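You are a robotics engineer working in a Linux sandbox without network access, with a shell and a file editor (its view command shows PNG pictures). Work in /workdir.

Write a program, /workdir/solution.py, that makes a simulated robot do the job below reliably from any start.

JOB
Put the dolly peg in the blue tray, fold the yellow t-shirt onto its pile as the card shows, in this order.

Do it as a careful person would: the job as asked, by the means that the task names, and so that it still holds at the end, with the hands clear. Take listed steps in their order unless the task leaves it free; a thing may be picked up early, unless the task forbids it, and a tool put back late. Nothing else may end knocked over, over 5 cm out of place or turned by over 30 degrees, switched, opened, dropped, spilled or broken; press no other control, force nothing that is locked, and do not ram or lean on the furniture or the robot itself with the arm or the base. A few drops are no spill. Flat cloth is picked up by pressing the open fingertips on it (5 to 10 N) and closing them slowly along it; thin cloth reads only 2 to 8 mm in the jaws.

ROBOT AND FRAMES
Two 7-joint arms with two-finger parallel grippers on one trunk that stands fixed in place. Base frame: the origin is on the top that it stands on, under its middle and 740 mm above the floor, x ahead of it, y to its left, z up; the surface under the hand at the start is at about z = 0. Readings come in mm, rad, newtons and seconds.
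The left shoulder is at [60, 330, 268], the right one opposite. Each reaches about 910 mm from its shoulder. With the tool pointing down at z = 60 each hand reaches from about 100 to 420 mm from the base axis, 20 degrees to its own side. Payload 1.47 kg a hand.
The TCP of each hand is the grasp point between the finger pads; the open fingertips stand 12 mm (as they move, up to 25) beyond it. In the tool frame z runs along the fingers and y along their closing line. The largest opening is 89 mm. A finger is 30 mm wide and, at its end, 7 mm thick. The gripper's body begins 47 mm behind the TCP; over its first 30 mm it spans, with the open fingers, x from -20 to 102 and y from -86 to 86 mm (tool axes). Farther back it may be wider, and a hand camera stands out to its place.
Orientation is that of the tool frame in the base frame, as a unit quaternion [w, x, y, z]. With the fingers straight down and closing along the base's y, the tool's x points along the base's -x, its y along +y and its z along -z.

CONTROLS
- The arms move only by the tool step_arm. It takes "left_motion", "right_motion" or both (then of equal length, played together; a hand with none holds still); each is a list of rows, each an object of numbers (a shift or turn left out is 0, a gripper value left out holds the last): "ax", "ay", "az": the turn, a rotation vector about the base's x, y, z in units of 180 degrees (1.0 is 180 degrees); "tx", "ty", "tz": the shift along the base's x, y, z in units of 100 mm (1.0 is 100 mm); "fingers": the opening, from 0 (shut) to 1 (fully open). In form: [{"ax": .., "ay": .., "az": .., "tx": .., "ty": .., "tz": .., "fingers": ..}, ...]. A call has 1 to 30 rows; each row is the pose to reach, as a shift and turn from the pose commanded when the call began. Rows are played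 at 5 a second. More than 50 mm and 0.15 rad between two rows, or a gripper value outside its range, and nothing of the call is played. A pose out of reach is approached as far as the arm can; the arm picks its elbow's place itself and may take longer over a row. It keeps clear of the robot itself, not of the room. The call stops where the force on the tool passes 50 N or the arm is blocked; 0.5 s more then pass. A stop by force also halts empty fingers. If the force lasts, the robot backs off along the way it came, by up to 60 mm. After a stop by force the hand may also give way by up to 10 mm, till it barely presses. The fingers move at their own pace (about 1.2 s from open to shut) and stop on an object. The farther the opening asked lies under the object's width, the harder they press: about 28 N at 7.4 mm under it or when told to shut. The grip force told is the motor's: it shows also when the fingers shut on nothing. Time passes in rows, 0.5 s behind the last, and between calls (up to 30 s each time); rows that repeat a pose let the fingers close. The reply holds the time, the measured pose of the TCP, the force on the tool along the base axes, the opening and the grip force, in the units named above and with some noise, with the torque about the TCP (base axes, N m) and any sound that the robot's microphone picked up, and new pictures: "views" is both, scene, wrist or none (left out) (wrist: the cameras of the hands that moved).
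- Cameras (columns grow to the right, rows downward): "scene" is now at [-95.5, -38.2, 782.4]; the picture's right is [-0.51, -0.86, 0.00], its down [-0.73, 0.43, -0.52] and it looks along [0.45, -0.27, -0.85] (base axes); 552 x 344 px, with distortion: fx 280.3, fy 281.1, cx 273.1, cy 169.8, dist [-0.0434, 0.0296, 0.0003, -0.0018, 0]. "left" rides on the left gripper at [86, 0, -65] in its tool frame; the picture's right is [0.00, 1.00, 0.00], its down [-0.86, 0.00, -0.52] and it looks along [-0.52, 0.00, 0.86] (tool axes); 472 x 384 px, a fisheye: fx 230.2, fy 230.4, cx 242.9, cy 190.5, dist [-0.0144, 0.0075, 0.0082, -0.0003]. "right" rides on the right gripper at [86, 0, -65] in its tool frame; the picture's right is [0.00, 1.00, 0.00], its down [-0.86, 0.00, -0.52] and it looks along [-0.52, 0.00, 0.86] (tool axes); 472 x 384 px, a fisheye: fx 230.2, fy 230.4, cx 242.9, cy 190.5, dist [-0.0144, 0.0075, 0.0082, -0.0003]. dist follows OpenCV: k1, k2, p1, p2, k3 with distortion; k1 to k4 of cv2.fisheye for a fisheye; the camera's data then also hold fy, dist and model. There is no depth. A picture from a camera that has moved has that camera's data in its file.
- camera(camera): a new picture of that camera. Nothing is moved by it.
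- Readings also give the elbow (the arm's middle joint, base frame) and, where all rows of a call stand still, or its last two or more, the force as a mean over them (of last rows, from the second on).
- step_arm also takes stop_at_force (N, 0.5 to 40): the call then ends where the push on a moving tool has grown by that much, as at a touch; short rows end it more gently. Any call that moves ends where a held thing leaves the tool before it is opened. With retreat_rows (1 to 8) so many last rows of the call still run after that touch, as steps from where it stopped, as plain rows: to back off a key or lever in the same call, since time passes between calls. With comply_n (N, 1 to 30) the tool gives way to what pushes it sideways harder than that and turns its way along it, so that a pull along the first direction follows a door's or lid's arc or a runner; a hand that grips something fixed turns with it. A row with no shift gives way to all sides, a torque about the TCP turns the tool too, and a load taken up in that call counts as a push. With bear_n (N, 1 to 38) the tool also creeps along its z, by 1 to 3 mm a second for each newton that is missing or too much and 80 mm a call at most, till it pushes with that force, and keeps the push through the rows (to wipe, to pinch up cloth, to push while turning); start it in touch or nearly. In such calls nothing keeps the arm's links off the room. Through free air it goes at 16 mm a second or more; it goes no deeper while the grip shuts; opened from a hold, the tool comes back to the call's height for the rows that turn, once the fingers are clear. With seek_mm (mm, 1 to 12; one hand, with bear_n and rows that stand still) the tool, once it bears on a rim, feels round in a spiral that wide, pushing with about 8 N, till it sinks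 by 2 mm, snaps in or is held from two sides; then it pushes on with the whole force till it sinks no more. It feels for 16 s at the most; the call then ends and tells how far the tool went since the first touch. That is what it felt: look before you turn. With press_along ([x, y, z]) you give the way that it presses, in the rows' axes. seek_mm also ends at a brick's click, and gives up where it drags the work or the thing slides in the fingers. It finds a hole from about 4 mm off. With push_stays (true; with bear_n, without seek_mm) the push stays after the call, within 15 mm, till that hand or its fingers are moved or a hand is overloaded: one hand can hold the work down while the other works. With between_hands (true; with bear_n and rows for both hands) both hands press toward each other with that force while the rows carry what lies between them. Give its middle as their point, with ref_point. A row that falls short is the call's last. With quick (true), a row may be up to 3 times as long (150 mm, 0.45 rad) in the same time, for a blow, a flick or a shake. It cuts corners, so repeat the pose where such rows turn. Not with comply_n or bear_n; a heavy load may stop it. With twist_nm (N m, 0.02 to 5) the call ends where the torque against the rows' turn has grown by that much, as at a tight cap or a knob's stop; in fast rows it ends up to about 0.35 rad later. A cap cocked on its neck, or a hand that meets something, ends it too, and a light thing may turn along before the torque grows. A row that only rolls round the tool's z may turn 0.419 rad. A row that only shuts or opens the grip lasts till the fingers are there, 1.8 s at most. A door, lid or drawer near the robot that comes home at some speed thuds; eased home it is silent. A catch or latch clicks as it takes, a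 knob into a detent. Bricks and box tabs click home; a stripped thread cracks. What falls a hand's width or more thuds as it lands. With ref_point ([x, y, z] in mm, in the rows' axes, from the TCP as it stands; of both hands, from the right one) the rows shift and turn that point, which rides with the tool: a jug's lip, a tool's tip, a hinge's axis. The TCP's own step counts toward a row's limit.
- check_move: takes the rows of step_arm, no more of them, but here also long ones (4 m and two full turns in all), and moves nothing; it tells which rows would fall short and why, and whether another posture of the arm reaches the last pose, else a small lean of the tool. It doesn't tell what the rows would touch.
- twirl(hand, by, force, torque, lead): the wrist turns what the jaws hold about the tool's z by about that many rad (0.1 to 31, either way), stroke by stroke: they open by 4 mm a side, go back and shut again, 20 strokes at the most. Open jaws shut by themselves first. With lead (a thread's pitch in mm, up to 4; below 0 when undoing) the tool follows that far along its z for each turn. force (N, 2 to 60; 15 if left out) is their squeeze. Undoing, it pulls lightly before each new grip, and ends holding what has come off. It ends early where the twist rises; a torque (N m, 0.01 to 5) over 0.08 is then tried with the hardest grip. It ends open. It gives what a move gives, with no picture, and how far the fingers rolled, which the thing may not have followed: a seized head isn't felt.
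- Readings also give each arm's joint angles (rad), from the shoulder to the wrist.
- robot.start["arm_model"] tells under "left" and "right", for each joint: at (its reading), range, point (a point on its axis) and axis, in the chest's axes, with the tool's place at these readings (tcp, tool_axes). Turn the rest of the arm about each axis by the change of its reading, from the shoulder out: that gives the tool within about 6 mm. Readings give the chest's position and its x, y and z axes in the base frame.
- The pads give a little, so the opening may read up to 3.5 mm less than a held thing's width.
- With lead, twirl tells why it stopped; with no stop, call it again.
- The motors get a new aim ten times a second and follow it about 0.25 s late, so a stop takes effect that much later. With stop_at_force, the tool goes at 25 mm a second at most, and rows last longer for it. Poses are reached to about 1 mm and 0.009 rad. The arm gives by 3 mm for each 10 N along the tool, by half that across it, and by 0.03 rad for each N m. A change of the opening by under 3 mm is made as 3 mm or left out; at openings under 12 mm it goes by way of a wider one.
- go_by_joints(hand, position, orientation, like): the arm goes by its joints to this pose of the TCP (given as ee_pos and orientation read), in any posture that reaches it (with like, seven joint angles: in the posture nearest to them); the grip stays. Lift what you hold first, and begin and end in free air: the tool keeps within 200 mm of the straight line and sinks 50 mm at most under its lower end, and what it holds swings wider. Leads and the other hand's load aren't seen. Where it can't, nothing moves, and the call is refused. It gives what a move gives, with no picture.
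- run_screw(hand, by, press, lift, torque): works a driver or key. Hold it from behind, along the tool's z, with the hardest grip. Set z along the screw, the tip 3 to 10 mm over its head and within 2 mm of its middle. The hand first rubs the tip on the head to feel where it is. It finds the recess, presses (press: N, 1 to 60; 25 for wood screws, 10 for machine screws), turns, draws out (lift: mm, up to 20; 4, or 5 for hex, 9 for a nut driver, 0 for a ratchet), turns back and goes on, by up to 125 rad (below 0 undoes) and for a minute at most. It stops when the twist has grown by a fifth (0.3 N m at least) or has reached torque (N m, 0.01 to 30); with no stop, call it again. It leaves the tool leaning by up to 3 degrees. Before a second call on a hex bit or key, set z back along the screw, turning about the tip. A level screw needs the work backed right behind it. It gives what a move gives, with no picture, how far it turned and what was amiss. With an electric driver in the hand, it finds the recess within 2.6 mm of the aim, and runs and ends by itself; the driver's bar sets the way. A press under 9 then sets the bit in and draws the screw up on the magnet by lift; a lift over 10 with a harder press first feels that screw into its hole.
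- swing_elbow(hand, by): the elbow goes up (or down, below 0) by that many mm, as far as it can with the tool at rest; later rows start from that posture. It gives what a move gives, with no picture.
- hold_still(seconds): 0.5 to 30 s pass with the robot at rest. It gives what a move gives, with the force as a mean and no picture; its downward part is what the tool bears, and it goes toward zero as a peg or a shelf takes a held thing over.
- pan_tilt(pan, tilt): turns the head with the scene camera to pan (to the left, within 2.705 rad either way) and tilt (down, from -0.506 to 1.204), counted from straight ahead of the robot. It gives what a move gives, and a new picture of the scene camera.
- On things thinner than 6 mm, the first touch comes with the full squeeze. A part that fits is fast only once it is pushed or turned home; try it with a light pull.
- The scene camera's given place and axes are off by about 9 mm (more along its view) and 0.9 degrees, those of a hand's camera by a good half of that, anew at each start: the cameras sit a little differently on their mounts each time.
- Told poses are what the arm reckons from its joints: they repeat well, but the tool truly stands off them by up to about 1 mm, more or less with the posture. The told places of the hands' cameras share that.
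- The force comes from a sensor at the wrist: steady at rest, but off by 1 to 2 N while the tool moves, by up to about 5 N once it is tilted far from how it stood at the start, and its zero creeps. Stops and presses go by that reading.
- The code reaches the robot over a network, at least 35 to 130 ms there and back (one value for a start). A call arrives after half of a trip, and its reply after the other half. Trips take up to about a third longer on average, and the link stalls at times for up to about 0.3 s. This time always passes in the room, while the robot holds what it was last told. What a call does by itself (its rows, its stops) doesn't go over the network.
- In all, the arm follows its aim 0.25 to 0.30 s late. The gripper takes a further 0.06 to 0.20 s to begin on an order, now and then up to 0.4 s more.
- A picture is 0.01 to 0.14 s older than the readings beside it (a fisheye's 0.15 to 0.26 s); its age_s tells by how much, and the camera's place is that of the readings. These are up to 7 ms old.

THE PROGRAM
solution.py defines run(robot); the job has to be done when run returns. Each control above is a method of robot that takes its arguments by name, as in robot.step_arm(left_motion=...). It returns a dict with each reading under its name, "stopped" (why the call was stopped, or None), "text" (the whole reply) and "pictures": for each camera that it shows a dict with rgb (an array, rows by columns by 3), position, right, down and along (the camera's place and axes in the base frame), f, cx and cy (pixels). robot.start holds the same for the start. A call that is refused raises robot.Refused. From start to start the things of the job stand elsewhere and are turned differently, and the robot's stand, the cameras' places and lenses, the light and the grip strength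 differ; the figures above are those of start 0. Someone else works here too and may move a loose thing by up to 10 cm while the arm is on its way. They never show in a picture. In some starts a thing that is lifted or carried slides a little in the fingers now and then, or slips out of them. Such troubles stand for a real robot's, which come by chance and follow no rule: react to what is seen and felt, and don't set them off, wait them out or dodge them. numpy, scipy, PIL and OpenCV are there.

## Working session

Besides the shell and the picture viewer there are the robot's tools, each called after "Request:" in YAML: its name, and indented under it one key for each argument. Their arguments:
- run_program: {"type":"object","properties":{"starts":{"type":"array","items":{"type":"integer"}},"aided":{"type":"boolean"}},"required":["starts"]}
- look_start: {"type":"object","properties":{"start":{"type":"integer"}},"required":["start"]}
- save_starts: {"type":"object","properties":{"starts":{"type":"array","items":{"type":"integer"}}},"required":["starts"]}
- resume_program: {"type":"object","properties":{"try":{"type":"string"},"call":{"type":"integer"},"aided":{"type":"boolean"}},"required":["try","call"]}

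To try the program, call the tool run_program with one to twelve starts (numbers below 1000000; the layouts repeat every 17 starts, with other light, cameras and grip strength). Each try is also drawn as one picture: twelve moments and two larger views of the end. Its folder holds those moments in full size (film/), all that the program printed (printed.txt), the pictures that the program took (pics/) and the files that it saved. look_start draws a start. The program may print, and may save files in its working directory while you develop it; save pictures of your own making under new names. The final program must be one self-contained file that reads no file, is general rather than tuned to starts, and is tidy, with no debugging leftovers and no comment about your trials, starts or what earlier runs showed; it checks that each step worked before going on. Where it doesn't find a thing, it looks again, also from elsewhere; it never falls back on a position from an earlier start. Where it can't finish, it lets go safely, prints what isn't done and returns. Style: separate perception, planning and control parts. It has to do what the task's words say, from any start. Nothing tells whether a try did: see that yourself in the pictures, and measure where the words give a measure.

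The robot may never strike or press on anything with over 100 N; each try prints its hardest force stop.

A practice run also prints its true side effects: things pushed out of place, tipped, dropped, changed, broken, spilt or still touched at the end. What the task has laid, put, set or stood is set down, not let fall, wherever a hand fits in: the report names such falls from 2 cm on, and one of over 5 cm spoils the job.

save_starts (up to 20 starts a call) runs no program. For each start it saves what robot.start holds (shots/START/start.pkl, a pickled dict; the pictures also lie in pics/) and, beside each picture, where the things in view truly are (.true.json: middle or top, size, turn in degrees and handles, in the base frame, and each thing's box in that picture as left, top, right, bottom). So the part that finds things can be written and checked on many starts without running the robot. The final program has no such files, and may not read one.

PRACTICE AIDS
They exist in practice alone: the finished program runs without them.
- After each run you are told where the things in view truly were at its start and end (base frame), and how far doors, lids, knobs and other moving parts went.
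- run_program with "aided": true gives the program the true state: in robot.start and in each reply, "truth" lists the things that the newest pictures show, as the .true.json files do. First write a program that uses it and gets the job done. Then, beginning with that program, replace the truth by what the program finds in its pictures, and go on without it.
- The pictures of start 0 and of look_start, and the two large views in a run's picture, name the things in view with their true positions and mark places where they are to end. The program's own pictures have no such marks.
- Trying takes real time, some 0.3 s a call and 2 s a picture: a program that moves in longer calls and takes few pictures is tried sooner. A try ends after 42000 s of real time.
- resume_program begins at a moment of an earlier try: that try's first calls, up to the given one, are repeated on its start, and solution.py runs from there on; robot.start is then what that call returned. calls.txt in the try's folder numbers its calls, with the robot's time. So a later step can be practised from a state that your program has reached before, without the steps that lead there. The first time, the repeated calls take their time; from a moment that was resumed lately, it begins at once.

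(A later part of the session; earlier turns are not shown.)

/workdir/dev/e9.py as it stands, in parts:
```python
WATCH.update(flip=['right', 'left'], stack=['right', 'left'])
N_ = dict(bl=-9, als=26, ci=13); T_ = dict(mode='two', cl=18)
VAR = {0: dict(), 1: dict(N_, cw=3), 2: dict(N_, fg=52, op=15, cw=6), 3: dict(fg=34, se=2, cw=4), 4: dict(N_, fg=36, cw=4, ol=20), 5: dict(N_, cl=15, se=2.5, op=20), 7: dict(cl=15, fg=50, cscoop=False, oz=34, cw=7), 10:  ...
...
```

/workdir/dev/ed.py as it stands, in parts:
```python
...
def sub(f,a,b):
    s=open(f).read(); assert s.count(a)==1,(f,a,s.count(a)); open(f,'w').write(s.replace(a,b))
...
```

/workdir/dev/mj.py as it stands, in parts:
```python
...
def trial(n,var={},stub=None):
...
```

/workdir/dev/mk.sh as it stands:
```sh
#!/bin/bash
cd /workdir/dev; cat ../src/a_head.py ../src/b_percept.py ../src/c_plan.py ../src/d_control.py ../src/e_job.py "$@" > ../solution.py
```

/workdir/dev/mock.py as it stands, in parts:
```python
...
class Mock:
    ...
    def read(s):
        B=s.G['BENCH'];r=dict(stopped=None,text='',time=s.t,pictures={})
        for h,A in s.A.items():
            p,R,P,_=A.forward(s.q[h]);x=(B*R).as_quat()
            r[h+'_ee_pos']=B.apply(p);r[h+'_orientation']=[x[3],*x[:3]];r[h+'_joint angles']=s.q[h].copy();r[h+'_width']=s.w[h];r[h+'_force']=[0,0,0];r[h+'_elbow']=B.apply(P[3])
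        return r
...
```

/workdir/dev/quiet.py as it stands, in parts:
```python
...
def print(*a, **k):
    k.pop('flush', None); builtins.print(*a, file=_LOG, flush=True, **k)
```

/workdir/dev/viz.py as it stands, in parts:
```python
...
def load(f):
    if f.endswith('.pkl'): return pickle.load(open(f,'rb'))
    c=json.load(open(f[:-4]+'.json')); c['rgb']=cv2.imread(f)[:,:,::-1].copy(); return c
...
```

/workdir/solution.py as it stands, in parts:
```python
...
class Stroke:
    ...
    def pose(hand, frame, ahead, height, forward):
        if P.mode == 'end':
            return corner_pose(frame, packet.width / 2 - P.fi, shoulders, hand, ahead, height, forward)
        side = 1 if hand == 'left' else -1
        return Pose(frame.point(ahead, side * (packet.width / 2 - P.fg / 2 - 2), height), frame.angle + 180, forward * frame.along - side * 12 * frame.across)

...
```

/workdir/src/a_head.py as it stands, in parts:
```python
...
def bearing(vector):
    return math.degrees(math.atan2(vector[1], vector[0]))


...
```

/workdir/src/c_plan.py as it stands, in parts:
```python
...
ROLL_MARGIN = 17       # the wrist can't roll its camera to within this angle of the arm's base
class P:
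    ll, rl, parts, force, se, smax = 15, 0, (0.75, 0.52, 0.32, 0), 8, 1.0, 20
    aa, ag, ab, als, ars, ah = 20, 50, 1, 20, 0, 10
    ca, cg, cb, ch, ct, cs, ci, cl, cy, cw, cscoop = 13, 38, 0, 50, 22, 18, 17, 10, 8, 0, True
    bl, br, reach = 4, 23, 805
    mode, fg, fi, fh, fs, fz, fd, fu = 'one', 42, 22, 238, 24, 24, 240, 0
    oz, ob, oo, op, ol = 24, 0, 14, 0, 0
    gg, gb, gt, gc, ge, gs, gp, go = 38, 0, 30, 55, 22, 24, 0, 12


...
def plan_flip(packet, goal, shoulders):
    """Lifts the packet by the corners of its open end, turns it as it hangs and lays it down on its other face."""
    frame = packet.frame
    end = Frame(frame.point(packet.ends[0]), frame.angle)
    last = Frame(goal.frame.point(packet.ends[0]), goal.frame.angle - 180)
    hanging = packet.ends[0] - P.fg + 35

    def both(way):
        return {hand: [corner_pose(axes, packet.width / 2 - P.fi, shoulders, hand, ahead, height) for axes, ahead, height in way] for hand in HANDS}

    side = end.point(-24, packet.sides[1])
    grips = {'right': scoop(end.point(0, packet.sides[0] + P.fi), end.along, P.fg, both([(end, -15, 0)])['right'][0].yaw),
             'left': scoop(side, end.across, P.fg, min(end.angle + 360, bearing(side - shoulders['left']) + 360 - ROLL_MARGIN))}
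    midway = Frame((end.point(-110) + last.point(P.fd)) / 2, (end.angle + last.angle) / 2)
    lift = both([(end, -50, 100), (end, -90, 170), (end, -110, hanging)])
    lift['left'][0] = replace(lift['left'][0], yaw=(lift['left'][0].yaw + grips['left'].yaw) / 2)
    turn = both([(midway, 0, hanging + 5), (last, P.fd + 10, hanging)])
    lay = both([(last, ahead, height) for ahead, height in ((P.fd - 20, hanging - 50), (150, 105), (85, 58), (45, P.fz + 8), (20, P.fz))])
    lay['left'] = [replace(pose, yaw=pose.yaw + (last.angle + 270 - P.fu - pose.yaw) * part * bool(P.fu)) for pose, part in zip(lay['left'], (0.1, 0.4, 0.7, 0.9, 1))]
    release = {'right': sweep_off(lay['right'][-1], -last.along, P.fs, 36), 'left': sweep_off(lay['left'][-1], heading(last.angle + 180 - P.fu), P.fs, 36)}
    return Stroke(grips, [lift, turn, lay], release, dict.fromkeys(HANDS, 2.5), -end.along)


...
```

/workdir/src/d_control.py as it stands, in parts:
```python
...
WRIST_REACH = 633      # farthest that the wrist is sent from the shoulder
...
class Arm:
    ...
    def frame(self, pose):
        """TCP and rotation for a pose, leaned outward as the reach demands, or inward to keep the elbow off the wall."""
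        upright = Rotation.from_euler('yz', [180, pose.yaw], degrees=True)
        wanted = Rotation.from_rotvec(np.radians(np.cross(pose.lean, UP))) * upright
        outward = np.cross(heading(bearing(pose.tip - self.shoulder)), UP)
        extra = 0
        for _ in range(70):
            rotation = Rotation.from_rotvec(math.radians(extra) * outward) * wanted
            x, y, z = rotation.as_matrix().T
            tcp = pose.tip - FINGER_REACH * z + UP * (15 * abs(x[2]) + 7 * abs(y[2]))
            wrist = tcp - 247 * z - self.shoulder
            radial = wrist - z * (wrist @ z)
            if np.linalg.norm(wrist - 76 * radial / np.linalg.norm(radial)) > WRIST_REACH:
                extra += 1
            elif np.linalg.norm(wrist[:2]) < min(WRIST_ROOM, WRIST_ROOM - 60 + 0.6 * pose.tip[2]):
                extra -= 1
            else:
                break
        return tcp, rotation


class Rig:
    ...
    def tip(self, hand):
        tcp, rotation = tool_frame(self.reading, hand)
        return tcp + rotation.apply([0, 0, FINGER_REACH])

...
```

```bash
cd /workdir/dev; cat dbg.py ids.py ed.py mv.py mj.py sm.py strip.py fin.py
```

```text
# ---------------------------------------------------------------- development aids
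import builtins, pickle, time, functools, traceback
np.set_printoptions(precision=1, suppress=True, linewidth=200)
_LOG = open('log.txt', 'w'); _T0 = time.time(); _N = [0, 0]
def log(*a):
    builtins.print(*a, file=_LOG, flush=True)
_KNOWN = ('time', 'left_', 'right_', 'chest', 'head pan', 'left joints', 'right joints', 'truth')
def fmt(x):
    if isinstance(x, Frame): return 'F(%.0f,%.0f a%.1f)' % (*x.origin[:2], x.angle)
    if isinstance(x, Packet): return fmt(Box(x.frame, x.length, x.width, x.top)) + ' ends %s sides %s' % (np.round(x.ends), np.round(x.sides))
    if isinstance(x, Box): return 'Box(%s mid %s L%.0f W%.0f top%.0f)' % (fmt(x.frame), x.middle[:2].round(), x.length, x.width, x.top)
    if isinstance(x, HalfFolded): return 'Half(%s corner %s tip %s)' % (fmt(x.frame), x.frame.local(x.hem_corner).round(), x.frame.local(x.sleeve_tip).round())
    if isinstance(x, tuple): return ' '.join(map(fmt, x))
    if hasattr(x, 'frame'): return '%s %s' % (fmt(x.frame), {k: round(float(v)) for k, v in vars(x).items() if np.isscalar(v)})
    return str(x)
def note(rig, tag):
    r = rig.reading; _N[1] += 1
    log(tag, '#%d t=%.1f real=%.0f' % (_N[1], r['time'], time.time() - _T0), ' | '.join('%s %s F%s w%.1f q7=%.2f eY%.0f' % (h[0], rig.tip(h).round().astype(int), np.round(r[h + '_force']).astype(int), r[h + '_width'], r[h + '_joint angles'][6], to_bench(r[h + '_elbow'])[1]) for h in HANDS))
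    if 'bear' in tag: log('       torque', *['%s %s tilt %.1f z %.1f' % (h[0], (100 * tool_frame(r, h)[1].inv().apply(to_bench(r[h + '_wrist_torque']))).round(), math.degrees(math.asin(tool_frame(r, h)[1].apply([0, 1, 0])[2])), rig.tip(h)[2]) for h in HANDS])
    for line in r['text'].split('\n'):
        if line.strip() and not line.startswith(_KNOWN): log('     >', line[:300])
_call0 = Rig._call
def _call1(self, control, **a):
    try:
        _call0(self, control, **a)
    finally:
        if 'seconds' in a: _N[1] += 1
        else: note(self, '  ' + ('bear' if 'bear_n' in a else 'jump' if 'like' in a else 'step'))
Rig._call = _call1
def save(rig, cam, name, mount=None):
    r = rig.robot.camera(camera=cam); _N[0] += 1; _N[1] += 1
    f = '%02d_%s' % (_N[0], name)
    pickle.dump(dict(r['pictures'][cam], mount=mount, truth=r.get('truth'), reading={k: v for k, v in r.items() if k not in ('pictures', 'truth')}), open(f + '.pkl', 'wb'))
    log('    pic', f, '#%d' % _N[1])
    for t in r.get('truth') or []:
        if t['name'] == 'yellow t-shirt' and _STAGE[0] not in ('calibrate', 'stow_peg'):
            log('      truth', to_bench(t['own_corners'] + [t['neck']]).round().astype(int).tolist(), 'top', t['top_z'])
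    return r['pictures'][cam]
_STAGE = ['']; _JOB = []
def _photo(self, hand='right'):
    self._call(self.robot.hold_still, seconds=0.5)
    return save(self, hand, _STAGE[0], _JOB[0].mount)
Rig.photograph = _photo
def _traced(name):
    f = globals()[name]
    def g(*a, **k):
        try: out = f(*a, **k)
        except Exception as e:
            log('   ', name, 'FAILED', repr(e)); raise
        log('   ', name, '->', fmt(out * [1, 1, 1, 57, 57, 57] if name == 'fit_mount' else out)); return out
    globals()[name] = g
for _n in [n for n in globals() if n.startswith('find_')] + ['fit_mount', 'height_of', 'plan_workspace']: _traced(_n)
def _staged(name):
    f = getattr(Job, name)
    def g(self, *a, **k):
        _JOB[:] = [self]; _STAGE[0] = name; log('==', name, *map(fmt, a)); return f(self, *a, **k)
    setattr(Job, name, g)
for _n in ('calibrate', 'stow_peg', 'turn_over', 'fold_side', 'fold_hem', 'flip', 'stack'): _staged(_n)
_take0 = Job.take
def _take1(self, stroke):
    _take0(self, stroke); log('    HELD', _STAGE[0], {h: self.rig.width(h) for h in stroke.grips})
Job.take = _take1
_move0 = Rig.move
WATCH = {}
def _move1(self, paths, *a, **k):
    _move0(self, paths, *a, **k)
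    for cam in WATCH.get(_STAGE[0], ()): save(self, cam, _STAGE[0] + '_' + cam, _JOB[0].mount)
Rig.move = _move1
IDS = {(456.7, -74.5, 267.6): 0, (490.7, -24.7, 278.7): 1, (456.9, -73.1, 254.0): 2, (389.6, -38.6, 294.9): 3, (388.7, -41.6, 331.1): 4, (462.0, -29.0, 316.5): 5, (455.5, -81.4, 287.4): 6, (390.2, -32.0, 298.8): 7, (494.3, -31.6, 295.0): 8, (504.1, -10.9, 301.2): 9, (387.5, -57.3, 331.6): 10, (459.1, -63.3, 250.8): 11, (462.9, 4.7, 313.0): 12, (458.9, -58.1, 212.5): 13, (461.8, -26.6, 266.9): 14, (462.5, -8.5, 339.2): 15, (383.8, -76.9, 339.6): 16}
def start_id(robot):
    p = np.array(robot.start["left_ee_pos"])
    return min(IDS.items(), key=lambda kv: np.linalg.norm(p - kv[0]))[1]
import os
os.chdir('/workdir/src')
def sub(f,a,b):
    s=open(f).read(); assert s.count(a)==1,(f,a,s.count(a)); open(f,'w').write(s.replace(a,b))
def tail(f,a,b):
    s=open(f).read(); assert s.count(a)==1,(f,a,s.count(a)); open(f,'w').write(s[:s.index(a)]+b)
def between(f,a,z,b):
    s=open(f).read(); assert s.count(a)==1,(f,a,s.count(a)); i=s.index(a); j=s.index(z,i); open(f,'w').write(s[:i]+b+s[j:])
import mj,numpy as np,sys
src=open(sys.argv[1]).read(); exec(src[src.index('\n')+1:src.index('_run0')])
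for n,v in VAR.items():
    m=mj.trial(n,v)
    print(n,*['%s: '%t+' '.join('%s=%.0f'%x for x in m.stats[t].items() if x[0] in('gap','col','card','llim','rlim','llean','rlean','err'))+' |' for t in sys.argv[2:] if t in m.stats],end='\n')
"""whole job on the kinematic mock, with stubbed perception"""
import sys,json,pickle,mock,numpy as np
from viz import truth
PILES={1:(925,106,256),4:(922,201,271),5:(931,156,287),10:(965,109,236),14:(963,144,260),16:(966,174,268)}
def trial(n,var={},stub=None):
    G=mock.source('a_head.py','b_percept.py','c_plan.py','d_control.py','e_job.py')
    for k,x in var.items(): setattr(G['P'],k,x)
    Box,Frame,heading,tb=G['Box'],G['Frame'],G['heading'],G['to_bench']
    def box(c,a,L,W,top): return Box(Frame(np.array([c[0],c[1],0.])-L/2*heading(a),a),L,W,top)
    tr={t['name']:t for t in truth(n)[::-1]}
    p=[t for t in truth(n) if 'folded' in t['name'] and t['centre'][2]>20]
    pl=(*tb(p[0]['centre'])[:2],p[0]['yaw']+135) if p else PILES[n]
    pile=box(pl,pl[2],218,179,42); tray=box(tb(tr['blue tray']['centre']),tr['blue tray']['yaw']+135,150,100,30)
    peg=[box(tb(tr['dolly peg']['centre']),tr['dolly peg']['yaw']+45,100,16,16)]
    cx=450 if n in(0,7,8,12,13) else 500
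    m=mock.Mock(G,n); m.camera=lambda camera: dict(m.read(),pictures={camera:None})
    G.update(Picture=lambda *a:None,TopView=lambda *a:None,spread_outline=lambda v:None,centre_of=lambda o:np.array([cx,85.,0]),fit_mount=lambda p:np.zeros(6),
      find_tray=lambda p:tray,find_peg=lambda p,z=8:peg[0] if z!=12 else box(tray.middle,tray.frame.angle,100,16,20),find_printed=lambda *a:(pile,pile.middle),height_of=lambda *a:42,
      find_shirt=lambda p,h:G['Shirt'](Frame(np.array([cx,315.,0]),-90),447,332,423),
      find_half_folded=lambda p,e,pl:G['HalfFolded'](Frame(e.frame.point(0,-90),e.frame.angle),e.frame.point(0,166),e.frame.point(346,253)),
      find_folded=lambda p,e,pl:e,find_packet=lambda p,e,pl:G['Packet'](e.frame,e.length,e.width,e.top,(e.length-15,e.length-22),(-e.width/2,e.width/2)))
    J=G['Job']; J.holds_peg=lambda s:True
    if stub: stub(G,m)
    for nm in('calibrate','stow_peg','find_pile','turn_over','fold_side','fold_hem','flip','stack'):
        def wrap(f,nm=nm):
            def g(s,*a):
                old=m.tag;m.tag=nm;r=f(s,*a);m.tag=old;return r
            return g
        setattr(J,nm,wrap(getattr(J,nm)))
    G['run'](m); return m
if __name__=='__main__':
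    ms=[(n,trial(n)) for n in map(int,sys.argv[1:])]
    for tag in ms[0][1].stats:
        print('%-10s'%tag,' '.join('%s=%.0f(%d)'%(k,*min((m.stats[tag][k],n) for n,m in ms if tag in m.stats)) for k in ms[0][1].stats[tag]))
"""one-line summaries of a run"""
import sys,re,glob
r=int(sys.argv[1])
for d in sorted(glob.glob(f'/workdir/runs/{r:03d}_start*'),key=lambda d:int(d.split('start')[-1])):
    try: L=open(d+'/log.txt').read().split('\n')
    except: continue
    print(d.split('_')[-1],L[0][8:] if L[0].startswith('variant') else '')
    out=[];prev=0;mx=0
    for i,l in enumerate(L):
        m=re.search(r'real=(\d+)',l)
        if m: mx=max(mx,int(m[1])-prev);prev=int(m[1])
        if l.startswith('== ') and l.split()[1] in('turn_over','fold_side','fold_hem','flip','stack'): out.append('|'+l.split()[1][-4:])
        if l.startswith('  bear') and not L[i+1].startswith('  bear'):
            w=re.findall(r' w([\d.]+)',l); out.append('p'+'/'.join(x for x in w if float(x)<13))
        if 'HELD' in l: out.append('H'+'/'.join(re.findall(r': ([\d.]+)',l)))
        if re.match(r'\s+find_(half_)?folded',l): out.append(re.sub(r' mid \[.*?\]| top\d+|Box|Half|F','',l.split('->')[-1].strip()))
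        if 'FAILED' in l: out.append(l.strip()[:70])
    tops=re.findall(r'top ([\d.]+)\n','\n'.join(L)+'\n')
    print('   ',' '.join(out),'top',tops[-1:] ,'real',prev,'max',mx)
from rv import *
import re
run=int(sys.argv[1]);ims=[];lab=[]
def logged(L,st):
    m=re.search(r'Box\(F\((\d+),(-?\d+) a([-\d.]+)\) mid \[.*?\] L(\d+) W(\d+)',L[L.index('== '+st):].split('find_folded ->')[1]);return Box(Frame(np.array([float(m[1]),float(m[2]),0]),float(m[3])),float(m[4]),float(m[5]))
def pts(f,fr):
    t=[t for t in load(f)['truth'] if t['name']=='yellow t-shirt'][0]
    return str(fr.local(to_bench(t['own_corners']+[t['neck']])).round().astype(int).tolist()).replace(' ','')+' top%.0f'%t['top_z']
for s in map(int,sys.argv[2:]):
    L=open(f'/workdir/runs/{run:03d}_start{s}/log.txt').read()
    b=logged(L,'fold_hem');f=pics(run,s,'_fold_hem')[0];g=pics(run,s,'_flip')[0];p=logged(L,'flip')
    o=b.frame.local(p.frame.origin)[0];fr=Frame(b.frame.point(o),b.frame.angle)
    print(s,'strip L%.0f W%.0f'%(b.length,b.width),pts(f,b.frame),'| packet L%.0f W%.0f da%.0f'%(p.length,p.width,p.frame.angle-b.frame.angle),pts(g,fr))
    ims.append(np.hstack([inframe(f,b.frame,6,A=(-25,460),C=(-115,115),res=.85),inframe(g,fr,16,A=(-20,260),C=(-115,115),res=.85)]));lab.append(str(s))
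mont(ims,'m1.png',2,1,lab)
"""end states in the frame of the true top shirt of the pile"""
from rv import *
import re
def pile_boxes(run,s):
    out={}
    for f in sorted(glob.glob(f'/workdir/runs/{run:03d}_start{s}/*.pkl')):
        for t in load(f).get('truth') or []:
            if 'folded' in t['name']:
                a=t['yaw']+135;c=to_bench(t['centre']);out.setdefault(c[2]>20,[]).append(Box(Frame(c*[1,1,0]-114.5*heading(a),a),229,189,42))
    return out
def final(run,s,k=-1,z=55,res=.8):
    pb=pile_boxes(run,s);b=pb[True][-1]
    f=pics(run,s,'_stack')[k]
    t=[t for t in load(f)['truth'] if t['name']=='yellow t-shirt'][0]
    print(s,'pile moved',b.frame.local(pb[True][0].middle).round()-[114.5,0],round(b.frame.angle-pb[True][0].frame.angle),'pts',b.frame.local(to_bench(t['own_corners']+[t['neck']])).round().astype(int).tolist(),'top',t['top_z'],'mid',b.frame.local(to_bench(t['centre'])).round())
    return inframe(f,b.frame,z,A=(-40,270),C=(-140,140),res=res,boxes=[(b,(255,255,255)),(pb[False][-1],(255,100,0))])
if __name__=='__main__':
    run=int(sys.argv[1]);ss=list(map(int,sys.argv[2:]))
    mont([final(run,s) for s in ss],'m1.png',min(5,len(ss)),1,list(map(str,ss)))
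```

```bash
cd /workdir/dev; cat > /tmp/e.py <<'EOF'
from ed import *
sub('c_plan.py',"bearing(side - shoulders['left']) + 360 - ROLL_MARGIN))}","bearing(side - shoulders['left']) + 350 - ROLL_MARGIN))}")
sub('c_plan.py',"13, 38, 0, 50, 22, 18, 17, 10, 8, 0, True","13, 38, 0, 50, 22, 18, 17, 21, 11, 0, True")
EOF
PYTHONPATH=. python3 /tmp/e.py; cd /workdir/dev
python3 - <<'EOF'
s=open('e9.py').read()
s=s.replace("T_ = dict(mode='two', cl=18)","T_ = dict(mode='two', cl=30)").replace("cl=15","cl=26").replace("cl=14","cl=26")
open('e9.py','w').write(s)
EOF
cat e9.py | head -5; python3 mv.py e9.py fold_hem flip stack
```

```text
WATCH.update(flip=['right', 'left'], stack=['right', 'left'])
N_ = dict(bl=-9, als=26, ci=13); T_ = dict(mode='two', cl=30)
VAR = {0: dict(), 1: dict(N_, cw=3), 2: dict(N_, fg=52, op=15, cw=6), 3: dict(fg=34, se=2, cw=4), 4: dict(N_, fg=36, cw=4, ol=20), 5: dict(N_, cl=26, se=2.5, op=20), 7: dict(cl=26, fg=50, cscoop=False, oz=34, cw=7), 10: dict(N_, se=0, ob=-15, fs=34, cw=2),
       6: dict(T_, cw=3), 9: dict(T_, fu=90, se=2.5, cw=6), 12: dict(T_, fu=45, fg=34, cw=4), 13: dict(T_, fu=90, fg=48, cl=26, gg=48)}
_run0 = run
0 fold_hem: gap=46 col=131 card=94 llim=90 llean=-29 rlim=19 rlean=-22 err=-0 | stack: gap=296 col=215 card=98 llim=112 llean=-0 rlim=22 rlean=-28 err=-0 |
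1 fold_hem: gap=57 col=133 card=98 llim=89 llean=-28 rlim=21 rlean=-22 err=-0 | stack: gap=289 col=225 card=65 llim=112 llean=-0 rlim=21 rlean=-28 err=-0 |
2 fold_hem: gap=49 col=128 card=88 llim=89 llean=-28 rlim=20 rlean=-22 err=-0 | stack: gap=294 col=217 card=42 llim=112 llean=-0 rlim=22 rlean=-28 err=-0 |
3 fold_hem: gap=46 col=131 card=91 llim=90 llean=-28 rlim=19 rlean=-22 err=-0 | stack: gap=296 col=216 card=82 llim=112 llean=-0 rlim=22 rlean=-28 err=-0 |
4 fold_hem: gap=49 col=127 card=88 llim=89 llean=-28 rlim=20 rlean=-22 err=-0 | stack: gap=296 col=216 card=75 llim=112 llean=-0 rlim=22 rlean=-34 err=-0 |
5 fold_hem: gap=48 col=128 card=97 llim=89 llean=-26 rlim=20 rlean=-22 err=-0 | stack: gap=293 col=217 card=84 llim=112 llean=-0 rlim=22 rlean=-28 err=-0 |
7 fold_hem: gap=46 col=131 card=93 llim=89 llean=-27 rlim=20 rlean=-22 err=-0 | stack: gap=294 col=215 card=68 llim=112 llean=-0 rlim=22 rlean=-28 err=-0 |
10 fold_hem: gap=50 col=129 card=94 llim=89 llean=-28 rlim=20 rlean=-22 err=-0 | stack: gap=293 col=220 card=78 llim=112 llean=-0 rlim=21 rlean=-44 err=-0 |
6 fold_hem: gap=46 col=131 card=101 llim=89 llean=-24 rlim=20 rlean=-22 err=-0 | flip: gap=52 col=164 card=75 llim=7 llean=-25 rlim=26 rlean=-20 err=-12 | stack: gap=313 col=332 card=63 llim=112 llean=-0 rlim=84 rlean=-42 err=-0 |
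9 fold_hem: gap=46 col=131 card=98 llim=90 llean=-25 rlim=20 rlean=-22 err=-0 | flip: gap=52 col=163 card=75 llim=27 llean=-25 rlim=26 rlean=-20 err=-12 | stack: gap=313 col=332 card=59 llim=112 llean=-0 rlim=84 rlean=-28 err=-0 |
Not done: a hand could not follow its way
12 fold_hem: gap=46 col=131 card=99 llim=89 llean=-25 rlim=20 rlean=-22 err=-0 | flip: gap=57 col=200 card=73 llim=0 llean=-24 rlim=44 rlean=-20 err=-14 |
Not done: a hand could not follow its way
13 fold_hem: gap=46 col=131 card=99 llim=90 llean=-26 rlim=20 rlean=-22 err=-0 | flip: gap=49 col=195 card=76 llim=0 llean=-25 rlim=43 rlean=-20 err=-17 |
```

```bash
cd /workdir/dev; cat mock.py; cat > /tmp/t.py <<'EOF'
import mj,numpy as np
def stub(G,m):
    R=G['Rig']; c0=R._call
    def c(s,control,**a):
        c0(s,control,**a)
        if m.tag=='flip': print(np.round(s.tip('left')),np.round(s.reading['left_joint angles'],2))
    R._call=c
m=mj.trial(12,dict(mode='two',cl=30,fu=45,fg=34,cw=4),stub)
EOF
PYTHONPATH=. python3 /tmp/t.py
```

```text
"""kinematic stand-in for the robot"""
import numpy as np, math, pickle
from scipy.spatial.transform import Rotation
def seg_dist(a,b,c,d):
    t=np.linspace(0,1,12)[:,None];P=a+(b-a)*t;Q=c+(d-c)*t
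    return np.linalg.norm(P[:,None]-Q[None],axis=2).min()
class Mock:
    class Refused(Exception): pass
    def __init__(s,G,n,verbose=True):
        s.G=G;s.start=pickle.load(open(f'/workdir/shots/{n}/start.pkl','rb'));s.v=verbose
        s.A={h:G['Arm'](s.start,h) for h in('left','right')}
        s.q={h:np.array(s.start[h+'_joint angles']) for h in s.A};s.t=0;s.w={h:88.8 for h in s.A};s.tag='';s.stats={};s.trace=[]
    def read(s):
        B=s.G['BENCH'];r=dict(stopped=None,text='',time=s.t,pictures={})
        for h,A in s.A.items():
            p,R,P,_=A.forward(s.q[h]);x=(B*R).as_quat()
            r[h+'_ee_pos']=B.apply(p);r[h+'_orientation']=[x[3],*x[:3]];r[h+'_joint angles']=s.q[h].copy();r[h+'_width']=s.w[h];r[h+'_force']=[0,0,0];r[h+'_elbow']=B.apply(P[3])
        return r
    def ik(s,h,p,R,q):
        A=s.A[h];q=q.copy()
        for k in range(12):
            p0,R0,P,Ax=A.forward(q);e=np.r_[(p-p0)/300,(R*R0.inv()).as_rotvec()]
            if np.abs(e).max()<3e-4:break
            J=np.vstack([np.cross(Ax,p0-P).T/300,Ax.T]);dq=J.T@np.linalg.solve(J@J.T+1e-4*np.eye(6),e)
            q=np.clip(q+dq/max(1,np.abs(dq).max()/.2),*A.limits.T)
        return q,np.abs(e).max()*300
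    def body(s,h):
        p,R,P,Ax=s.A[h].forward(s.q[h]);x,y,z=R.as_matrix().T
        w5=P[4]+Ax[4]*((P[5]-P[4])@Ax[4])
        el=P[3]-Ax[3]*((P[3]-s.A[h].shoulder)@Ax[3])
        return dict(fore=(el,w5,50),wrist=(w5,p-247*z,50),hand=(p-247*z,p-70*z,45),cam=(p+80*x-65*z,p+80*x-90*z,28),jaw=(p-55*z+45*y,p-55*z-45*y,20),up=(s.A[h].shoulder,el,55))
    def note(s,err):
        b={h:s.body(h) for h in s.A};o={}
        o['gap']=min(seg_dist(u[0],u[1],v[0],v[1])-u[2]-v[2] for u in b['left'].values() for v in b['right'].values())
        o['elbY']=b['right']['fore'][0][1]
        o['col']=min(seg_dist(b[h][k][0],b[h][k][1],s.A[g].shoulder*[1,1,0],s.A[g].shoulder)-b[h][k][2]-65 for h in b for g in b for k in('hand','cam','jaw'))
        card=1e3
        for k,(a,c,r) in b['right'].items():
            for t in np.linspace(0,1,6):
                p=a+(c-a)*t;zc=np.clip(p[2],0,265);Xc=max(p[0],480);foot=np.interp(Xc,[480,646,716,1100],[-140,-100,-87,-114])
                card=min(card,np.linalg.norm([p[0]-Xc,max(0,p[1]-(foot-96*zc/265))*.94,p[2]-zc])-r)
        o['card']=card
        for h in s.A:
            m=np.minimum(s.q[h]-s.A[h].limits[:,0],s.A[h].limits[:,1]-s.q[h]);o[h[0]+'lim']=100*m.min()
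            o[h[0]+'lean']=-math.degrees(math.acos(min(1,-s.A[h].forward(s.q[h])[1].apply([0,0,1.])[2])))
        o['err']=-err
        d=s.stats.setdefault(s.tag,{})
        for k,v in o.items(): d[k]=min(d.get(k,1e9),v)
        d['t']=s.t
        s.trace.append((s.tag,s.t,{h:(s.A[h].forward(s.q[h])[0].round(),s.q[h].round(2)) for h in s.A},o))
    def step_arm(s,**a):
        B=s.G['BENCH'];hs=[h for h in s.A if h+'_motion' in a];f={h:s.A[h].forward(s.q[h])[:2] for h in hs};last={h:(np.zeros(3),Rotation.identity()) for h in hs}
        for i in range(len(a[hs[0]+'_motion'])):
            err=0
            for h in hs:
                r=a[h+'_motion'][i];d=B.inv().apply([r['tx'],r['ty'],r['tz']])*100;R=Rotation.from_rotvec(B.inv().apply([r['ax'],r['ay'],r['az']])*math.pi)
                assert np.linalg.norm(d-last[h][0])<=50 and (R*last[h][1].inv()).magnitude()<=.15
                last[h]=(d,R);s.q[h],e=s.ik(h,f[h][0]+d+np.array([0,0,3.*(len(a[h+'_motion'])==4 and 'bear_n' in a)]),R*f[h][1],s.q[h]);err=max(err,e)
                if 'fingers' in r: assert 0<=r['fingers']<=1; s.w[h]=max(5,r['fingers']*89)
            s.t+=.2;s.note(err)
        s.t+=.6;return s.read()
    def go_by_joints(s,hand,position,orientation,like):
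        B=s.G['BENCH'];R=B.inv()*Rotation.from_quat([*orientation[1:],orientation[0]])
        q,e=s.ik(hand,B.inv().apply(position),R,np.array(like));q0=s.q[hand]
        for t in np.linspace(0,1,8)[1:]: s.q[hand]=q0+(q-q0)*t;s.note(e)
        s.t+=2.5;return s.read()
    def hold_still(s,seconds): s.t+=seconds;return s.read()
    def camera(s,camera): return s.read()
    def report(s):
        for k,d in s.stats.items(): print('%-10s'%k,' '.join('%s=%.0f'%x for x in d.items()))
    def dump(s,tag,every=3,hands=('right',)):
        for t in [t for t in s.trace if t[0]==tag][::every]:
            print('%.1f'%t[1],*[(' '.join('%4.0f'%v for v in t[2][h][0])+' |'+' '.join('%5.2f'%v for v in t[2][h][1])) for h in hands],'gap %.0f elb %.0f card %.0f err %.0f'%(t[3]['gap'],t[3]['elbY'],t[3]['card'],t[3]['err']))
def source(*files):
    G={'__name__':'sol'}
    import sys,types
    m=types.ModuleType('sol');sys.modules['sol']=m
    for f in files: exec(compile(open('/workdir/src/'+f).read(),f,'exec'),m.__dict__)
    return m.__dict__Traceback (most recent call last):
  File "/tmp/t.py", line 1, in <module>
    import mj,numpy as np
  File "/workdir/dev/mj.py", line 3, in <module>
    from viz import truth
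  File "/workdir/dev/viz.py", line 2, in <module>
    exec(open('/workdir/dev/base.py').read()); exec(open('/workdir/dev/kin.py').read()); exec(open('/workdir/dev/cam.py').read())
    ~~~~^^^^^^^^^^^^^^^^^^^^^^^^^^^^^^^^^^^^^
  File "<string>", line 2, in <module>
ModuleNotFoundError: No module named 'cv2'
```

```bash
cd /workdir/dev; PYTHONPATH=.:$PYTHONPATH python3 /tmp/t.py; grep -n "350 - ROLL" ../src/c_plan.py | head; python3 -c "
import pickle;s=pickle.load(open('/workdir/shots/0/start.pkl','rb'));print(s['arm_model']['left']['range'])"
```

```text
[200. 480. 250.] [ 0.3  -0.12  0.    2.04 -0.    1.22 -0.48]
[200. 480. 250.] [ 0.3  -0.12  0.    2.04 -0.    1.22 -0.48]
[200. 480. 250.] [ 0.3  -0.12  0.    2.04 -0.    1.22 -0.48]
[200. 480. 250.] [ 0.3  -0.12  0.    2.04 -0.    1.22 -0.48]
[583. 194. 120.] [ 0.89  0.98  0.    0.9  -0.    0.94  2.69]
[583. 194.  13.] [ 0.89  1.17 -0.    0.87 -0.    0.83  2.69]
[583. 194.  16.] [ 0.89  1.16 -0.    0.87 -0.    0.83  2.69]
[583. 194.  13.] [0.83 1.32 0.08 0.56 0.07 1.05 2.63]
[568. 195.  10.] [0.76 1.33 0.2  0.56 0.08 1.12 2.59]
[556. 196.   9.] [0.71 1.33 0.28 0.56 0.07 1.17 2.58]
[546. 197.   9.] [0.66 1.34 0.35 0.56 0.06 1.22 2.57]
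[542. 198.   8.] [0.71 1.51 0.41 0.23 0.02 1.38 2.59]
[542. 198.   8.] [0.7  1.51 0.41 0.25 0.02 1.38 2.58]
[580. 193.  24.] [ 0.9   1.64  0.19 -0.05 -0.19  1.29  2.69]
[580. 193.  24.] [ 0.9   1.64  0.19 -0.05 -0.19  1.29  2.69]
[580. 193.  24.] [ 0.9   1.64  0.19 -0.05 -0.19  1.29  2.69]
[580. 193.  24.] [ 0.9   1.64  0.19 -0.05 -0.19  1.29  2.69]
Not done: a hand could not follow its way
188:             'left': scoop(side, end.across, P.fg, min(end.angle + 360, bearing(side - shoulders['left']) + 350 - ROLL_MARGIN))}
[[-3.05433, 3.05433], [-2.02458, 2.05949], [-3.05433, 3.05433], [-0.05236, 3.15905], [-3.05433, 3.05433], [-1.65806, 3.10669], [-3.05433, 3.05433]]
```

```bash
cd /workdir/dev; python3 - <<'EOF'
from ed import *
sub('c_plan.py',"bearing(side - shoulders['left']) + 350 - ROLL_MARGIN))}","bearing(side - shoulders['left']) + 355 - ROLL_MARGIN))}")
EOF
cd /workdir/dev; python3 - <<'EOF'
import mj
for n in (6,8,9,11,14,15,16):
    m=mj.trial(n,dict(mode='two',cl=30,fu=45,fg=42,cw=4))
    print(n,' '.join('%s=%.0f'%x for x in m.stats['flip'].items()))
EOF
```

```text
Not done: a hand could not follow its way
6 gap=50 elbY=-205 col=197 card=75 llim=0 llean=-25 rlim=43 rlean=-20 err=-14 t=151
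Not done: a hand could not follow its way
8 gap=50 elbY=-205 col=197 card=75 llim=0 llean=-25 rlim=43 rlean=-20 err=-14 t=151
Not done: a hand could not follow its way
9 gap=50 elbY=-205 col=197 card=75 llim=0 llean=-25 rlim=43 rlean=-20 err=-15 t=151
Not done: a hand could not follow its way
11 gap=50 elbY=-205 col=197 card=75 llim=0 llean=-25 rlim=43 rlean=-20 err=-15 t=151
Not done: a hand could not follow its way
14 gap=50 elbY=-205 col=197 card=75 llim=0 llean=-25 rlim=43 rlean=-20 err=-14 t=151
Not done: a hand could not follow its way
15 gap=50 elbY=-205 col=197 card=75 llim=0 llean=-25 rlim=43 rlean=-20 err=-14 t=151
Not done: a hand could not follow its way
16 gap=50 elbY=-205 col=197 card=75 llim=0 llean=-25 rlim=43 rlean=-20 err=-14 t=151
```

```bash
cd /workdir/dev; python3 - <<'EOF'
from ed import *
sub('c_plan.py',"bearing(side - shoulders['left']) + 355 - ROLL_MARGIN))}","bearing(side - shoulders['left']) + 360 - ROLL_MARGIN))}")
EOF
cd /workdir/dev; sed -i "s/T_ = dict(mode='two', cl=30)/T_ = dict(mode='two', cl=30, reach=785)/" e9.py; python3 mv.py e9.py fold_hem flip stack | tail -4; ./mk.sh dbg.py ids.py e9.py; python3 -c "import ast;ast.parse(open('/workdir/solution.py').read())"
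```

```text
10 fold_hem: gap=50 col=129 card=94 llim=89 llean=-28 rlim=20 rlean=-22 err=-0 | stack: gap=293 col=220 card=78 llim=112 llean=-0 rlim=21 rlean=-44 err=-0 |
6 fold_hem: gap=46 col=131 card=110 llim=85 llean=-24 rlim=21 rlean=-22 err=-0 | flip: gap=46 col=158 card=85 llim=6 llean=-23 rlim=24 rlean=-20 err=-9 | stack: gap=313 col=332 card=63 llim=112 llean=-0 rlim=84 rlean=-42 err=-0 |
Not done: a hand could not follow its way
9 fold_hem: gap=46 col=131 card=107 llim=85 llean=-25 rlim=21 rlean=-22 err=-0 | flip: gap=46 col=158 card=84 llim=0 llean=-22 rlim=24 rlean=-20 err=-69 |Traceback (most recent call last):
  File "/workdir/dev/mv.py", line 4, in <module>
    m=mj.trial(n,v)
  File "/workdir/dev/mj.py", line 30, in trial
    G['run'](m); return m
    ~~~~~~~~^^^
  File "e_job.py", line 186, in run
  File "e_job.py", line 181, in run
  File "/workdir/dev/mj.py", line 27, in g
    old=m.tag;m.tag=nm;r=f(s,*a);m.tag=old;return r
                         ~^^^^^^
  File "e_job.py", line 162, in flip
  File "e_job.py", line 131, in perform
  File "d_control.py", line 146, in move
  File "d_control.py", line 122, in _follow
  File "d_control.py", line 114, in _play
  File "d_control.py", line 94, in _call
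  File "/workdir/dev/mock.py", line 57, in step_arm
    assert np.linalg.norm(d-last[h][0])<=50 and (R*last[h][1].inv()).magnitude()<=.15
           ^^^^^^^^^^^^^^^^^^^^^^^^^^^^^^^^^^^^^^^^^^^^^^^^^^^^^^^^^^^^^^^^^^^^^^^^^^
AssertionError
```

```bash
cd /workdir/dev; cat > /tmp/t.py <<'EOF'
import mj,numpy as np,sys
def stub(G,m):
    R=G['Rig']; c0=R._call
    def c(s,control,**a):
        c0(s,control,**a)
        if m.tag=='flip': print(np.round(s.tip('left')),np.round(s.reading['left_joint angles'],2))
    R._call=c
m=mj.trial(int(sys.argv[1]),eval(sys.argv[2]),stub)
EOF
PYTHONPATH=.:$PYTHONPATH python3 /tmp/t.py 9 "dict(mode='two',cl=30,reach=785,fu=90,se=2.5,cw=6)"
```

```text
[200. 480. 250.] [ 0.3  -0.12  0.    2.04 -0.    1.22 -0.48]
[200. 480. 250.] [ 0.3  -0.12  0.    2.04 -0.    1.22 -0.48]
[200. 480. 250.] [ 0.3  -0.12  0.    2.04 -0.    1.22 -0.48]
[200. 480. 250.] [ 0.3  -0.12  0.    2.04 -0.    1.22 -0.48]
[563. 196. 119.] [ 0.89  0.98  0.    0.87 -0.    1.06  2.87]
[563. 196.  11.] [ 0.89  1.15  0.    0.86 -0.    0.94  2.87]
[563. 196.  14.] [ 0.89  1.15  0.    0.86 -0.    0.94  2.87]
[563. 196.  11.] [0.82 1.25 0.08 0.68 0.08 1.07 2.8 ]
[559. 196.   8.] [0.79 1.47 0.18 0.28 0.08 1.29 2.78]
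[554. 197.   8.] [0.76 1.47 0.24 0.28 0.07 1.31 2.76]
[546. 198.   7.] [0.72 1.48 0.31 0.28 0.08 1.35 2.75]
[546. 198.   7.] [0.71 1.47 0.32 0.31 0.08 1.34 2.74]
[546. 198.   7.] [0.71 1.47 0.32 0.31 0.08 1.34 2.74]
[562. 195.  30.] [ 0.9   1.62  0.11 -0.05 -0.11  1.39  2.87]
[526. 197. 104.] [ 0.81  1.49  0.26 -0.05  0.01  1.64  1.93]
[484. 208. 187.] [ 0.79  1.35  0.26 -0.05  0.01  1.86  1.36]
[475. 211. 216.] [ 0.79  1.3   0.26 -0.05  0.01  1.91  1.37]
[475. 211. 216.] [ 0.79  1.3   0.26 -0.05  0.01  1.91  1.37]
Not done: a hand could not follow its way
```

```bash
cd /workdir/dev; python3 - <<'EOF'
from ed import *
sub('d_control.py',"np.linalg.norm(radial)) > WRIST_REACH:","np.linalg.norm(radial)) > WRIST_REACH - 25 * (pose.brink is not None):")
EOF
cd /workdir/dev; python3 mv.py e9.py fold_hem flip stack | tail -4; ./mk.sh dbg.py ids.py e9.py; python3 -c "import ast;ast.parse(open('/workdir/solution.py').read())"
```

```text
6 fold_hem: gap=46 col=131 card=110 llim=85 llean=-24 rlim=21 rlean=-22 err=-0 | flip: gap=48 col=158 card=85 llim=18 llean=-26 rlim=24 rlean=-20 err=-0 | stack: gap=313 col=332 card=63 llim=112 llean=-0 rlim=84 rlean=-42 err=-0 |
9 fold_hem: gap=46 col=131 card=107 llim=85 llean=-25 rlim=21 rlean=-22 err=-0 | flip: gap=48 col=158 card=84 llim=18 llean=-26 rlim=24 rlean=-20 err=-0 | stack: gap=313 col=332 card=59 llim=112 llean=-0 rlim=84 rlean=-28 err=-0 |
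12 fold_hem: gap=46 col=131 card=109 llim=85 llean=-24 rlim=21 rlean=-22 err=-0 | flip: gap=53 col=158 card=83 llim=19 llean=-26 rlim=25 rlean=-20 err=-0 | stack: gap=313 col=332 card=73 llim=112 llean=-0 rlim=84 rlean=-28 err=-0 |
13 fold_hem: gap=46 col=131 card=108 llim=84 llean=-24 rlim=21 rlean=-22 err=-0 | flip: gap=43 col=158 card=86 llim=18 llean=-26 rlim=24 rlean=-20 err=-0 | stack: gap=313 col=332 card=69 llim=112 llean=-0 rlim=83 rlean=-28 err=-0 |
```

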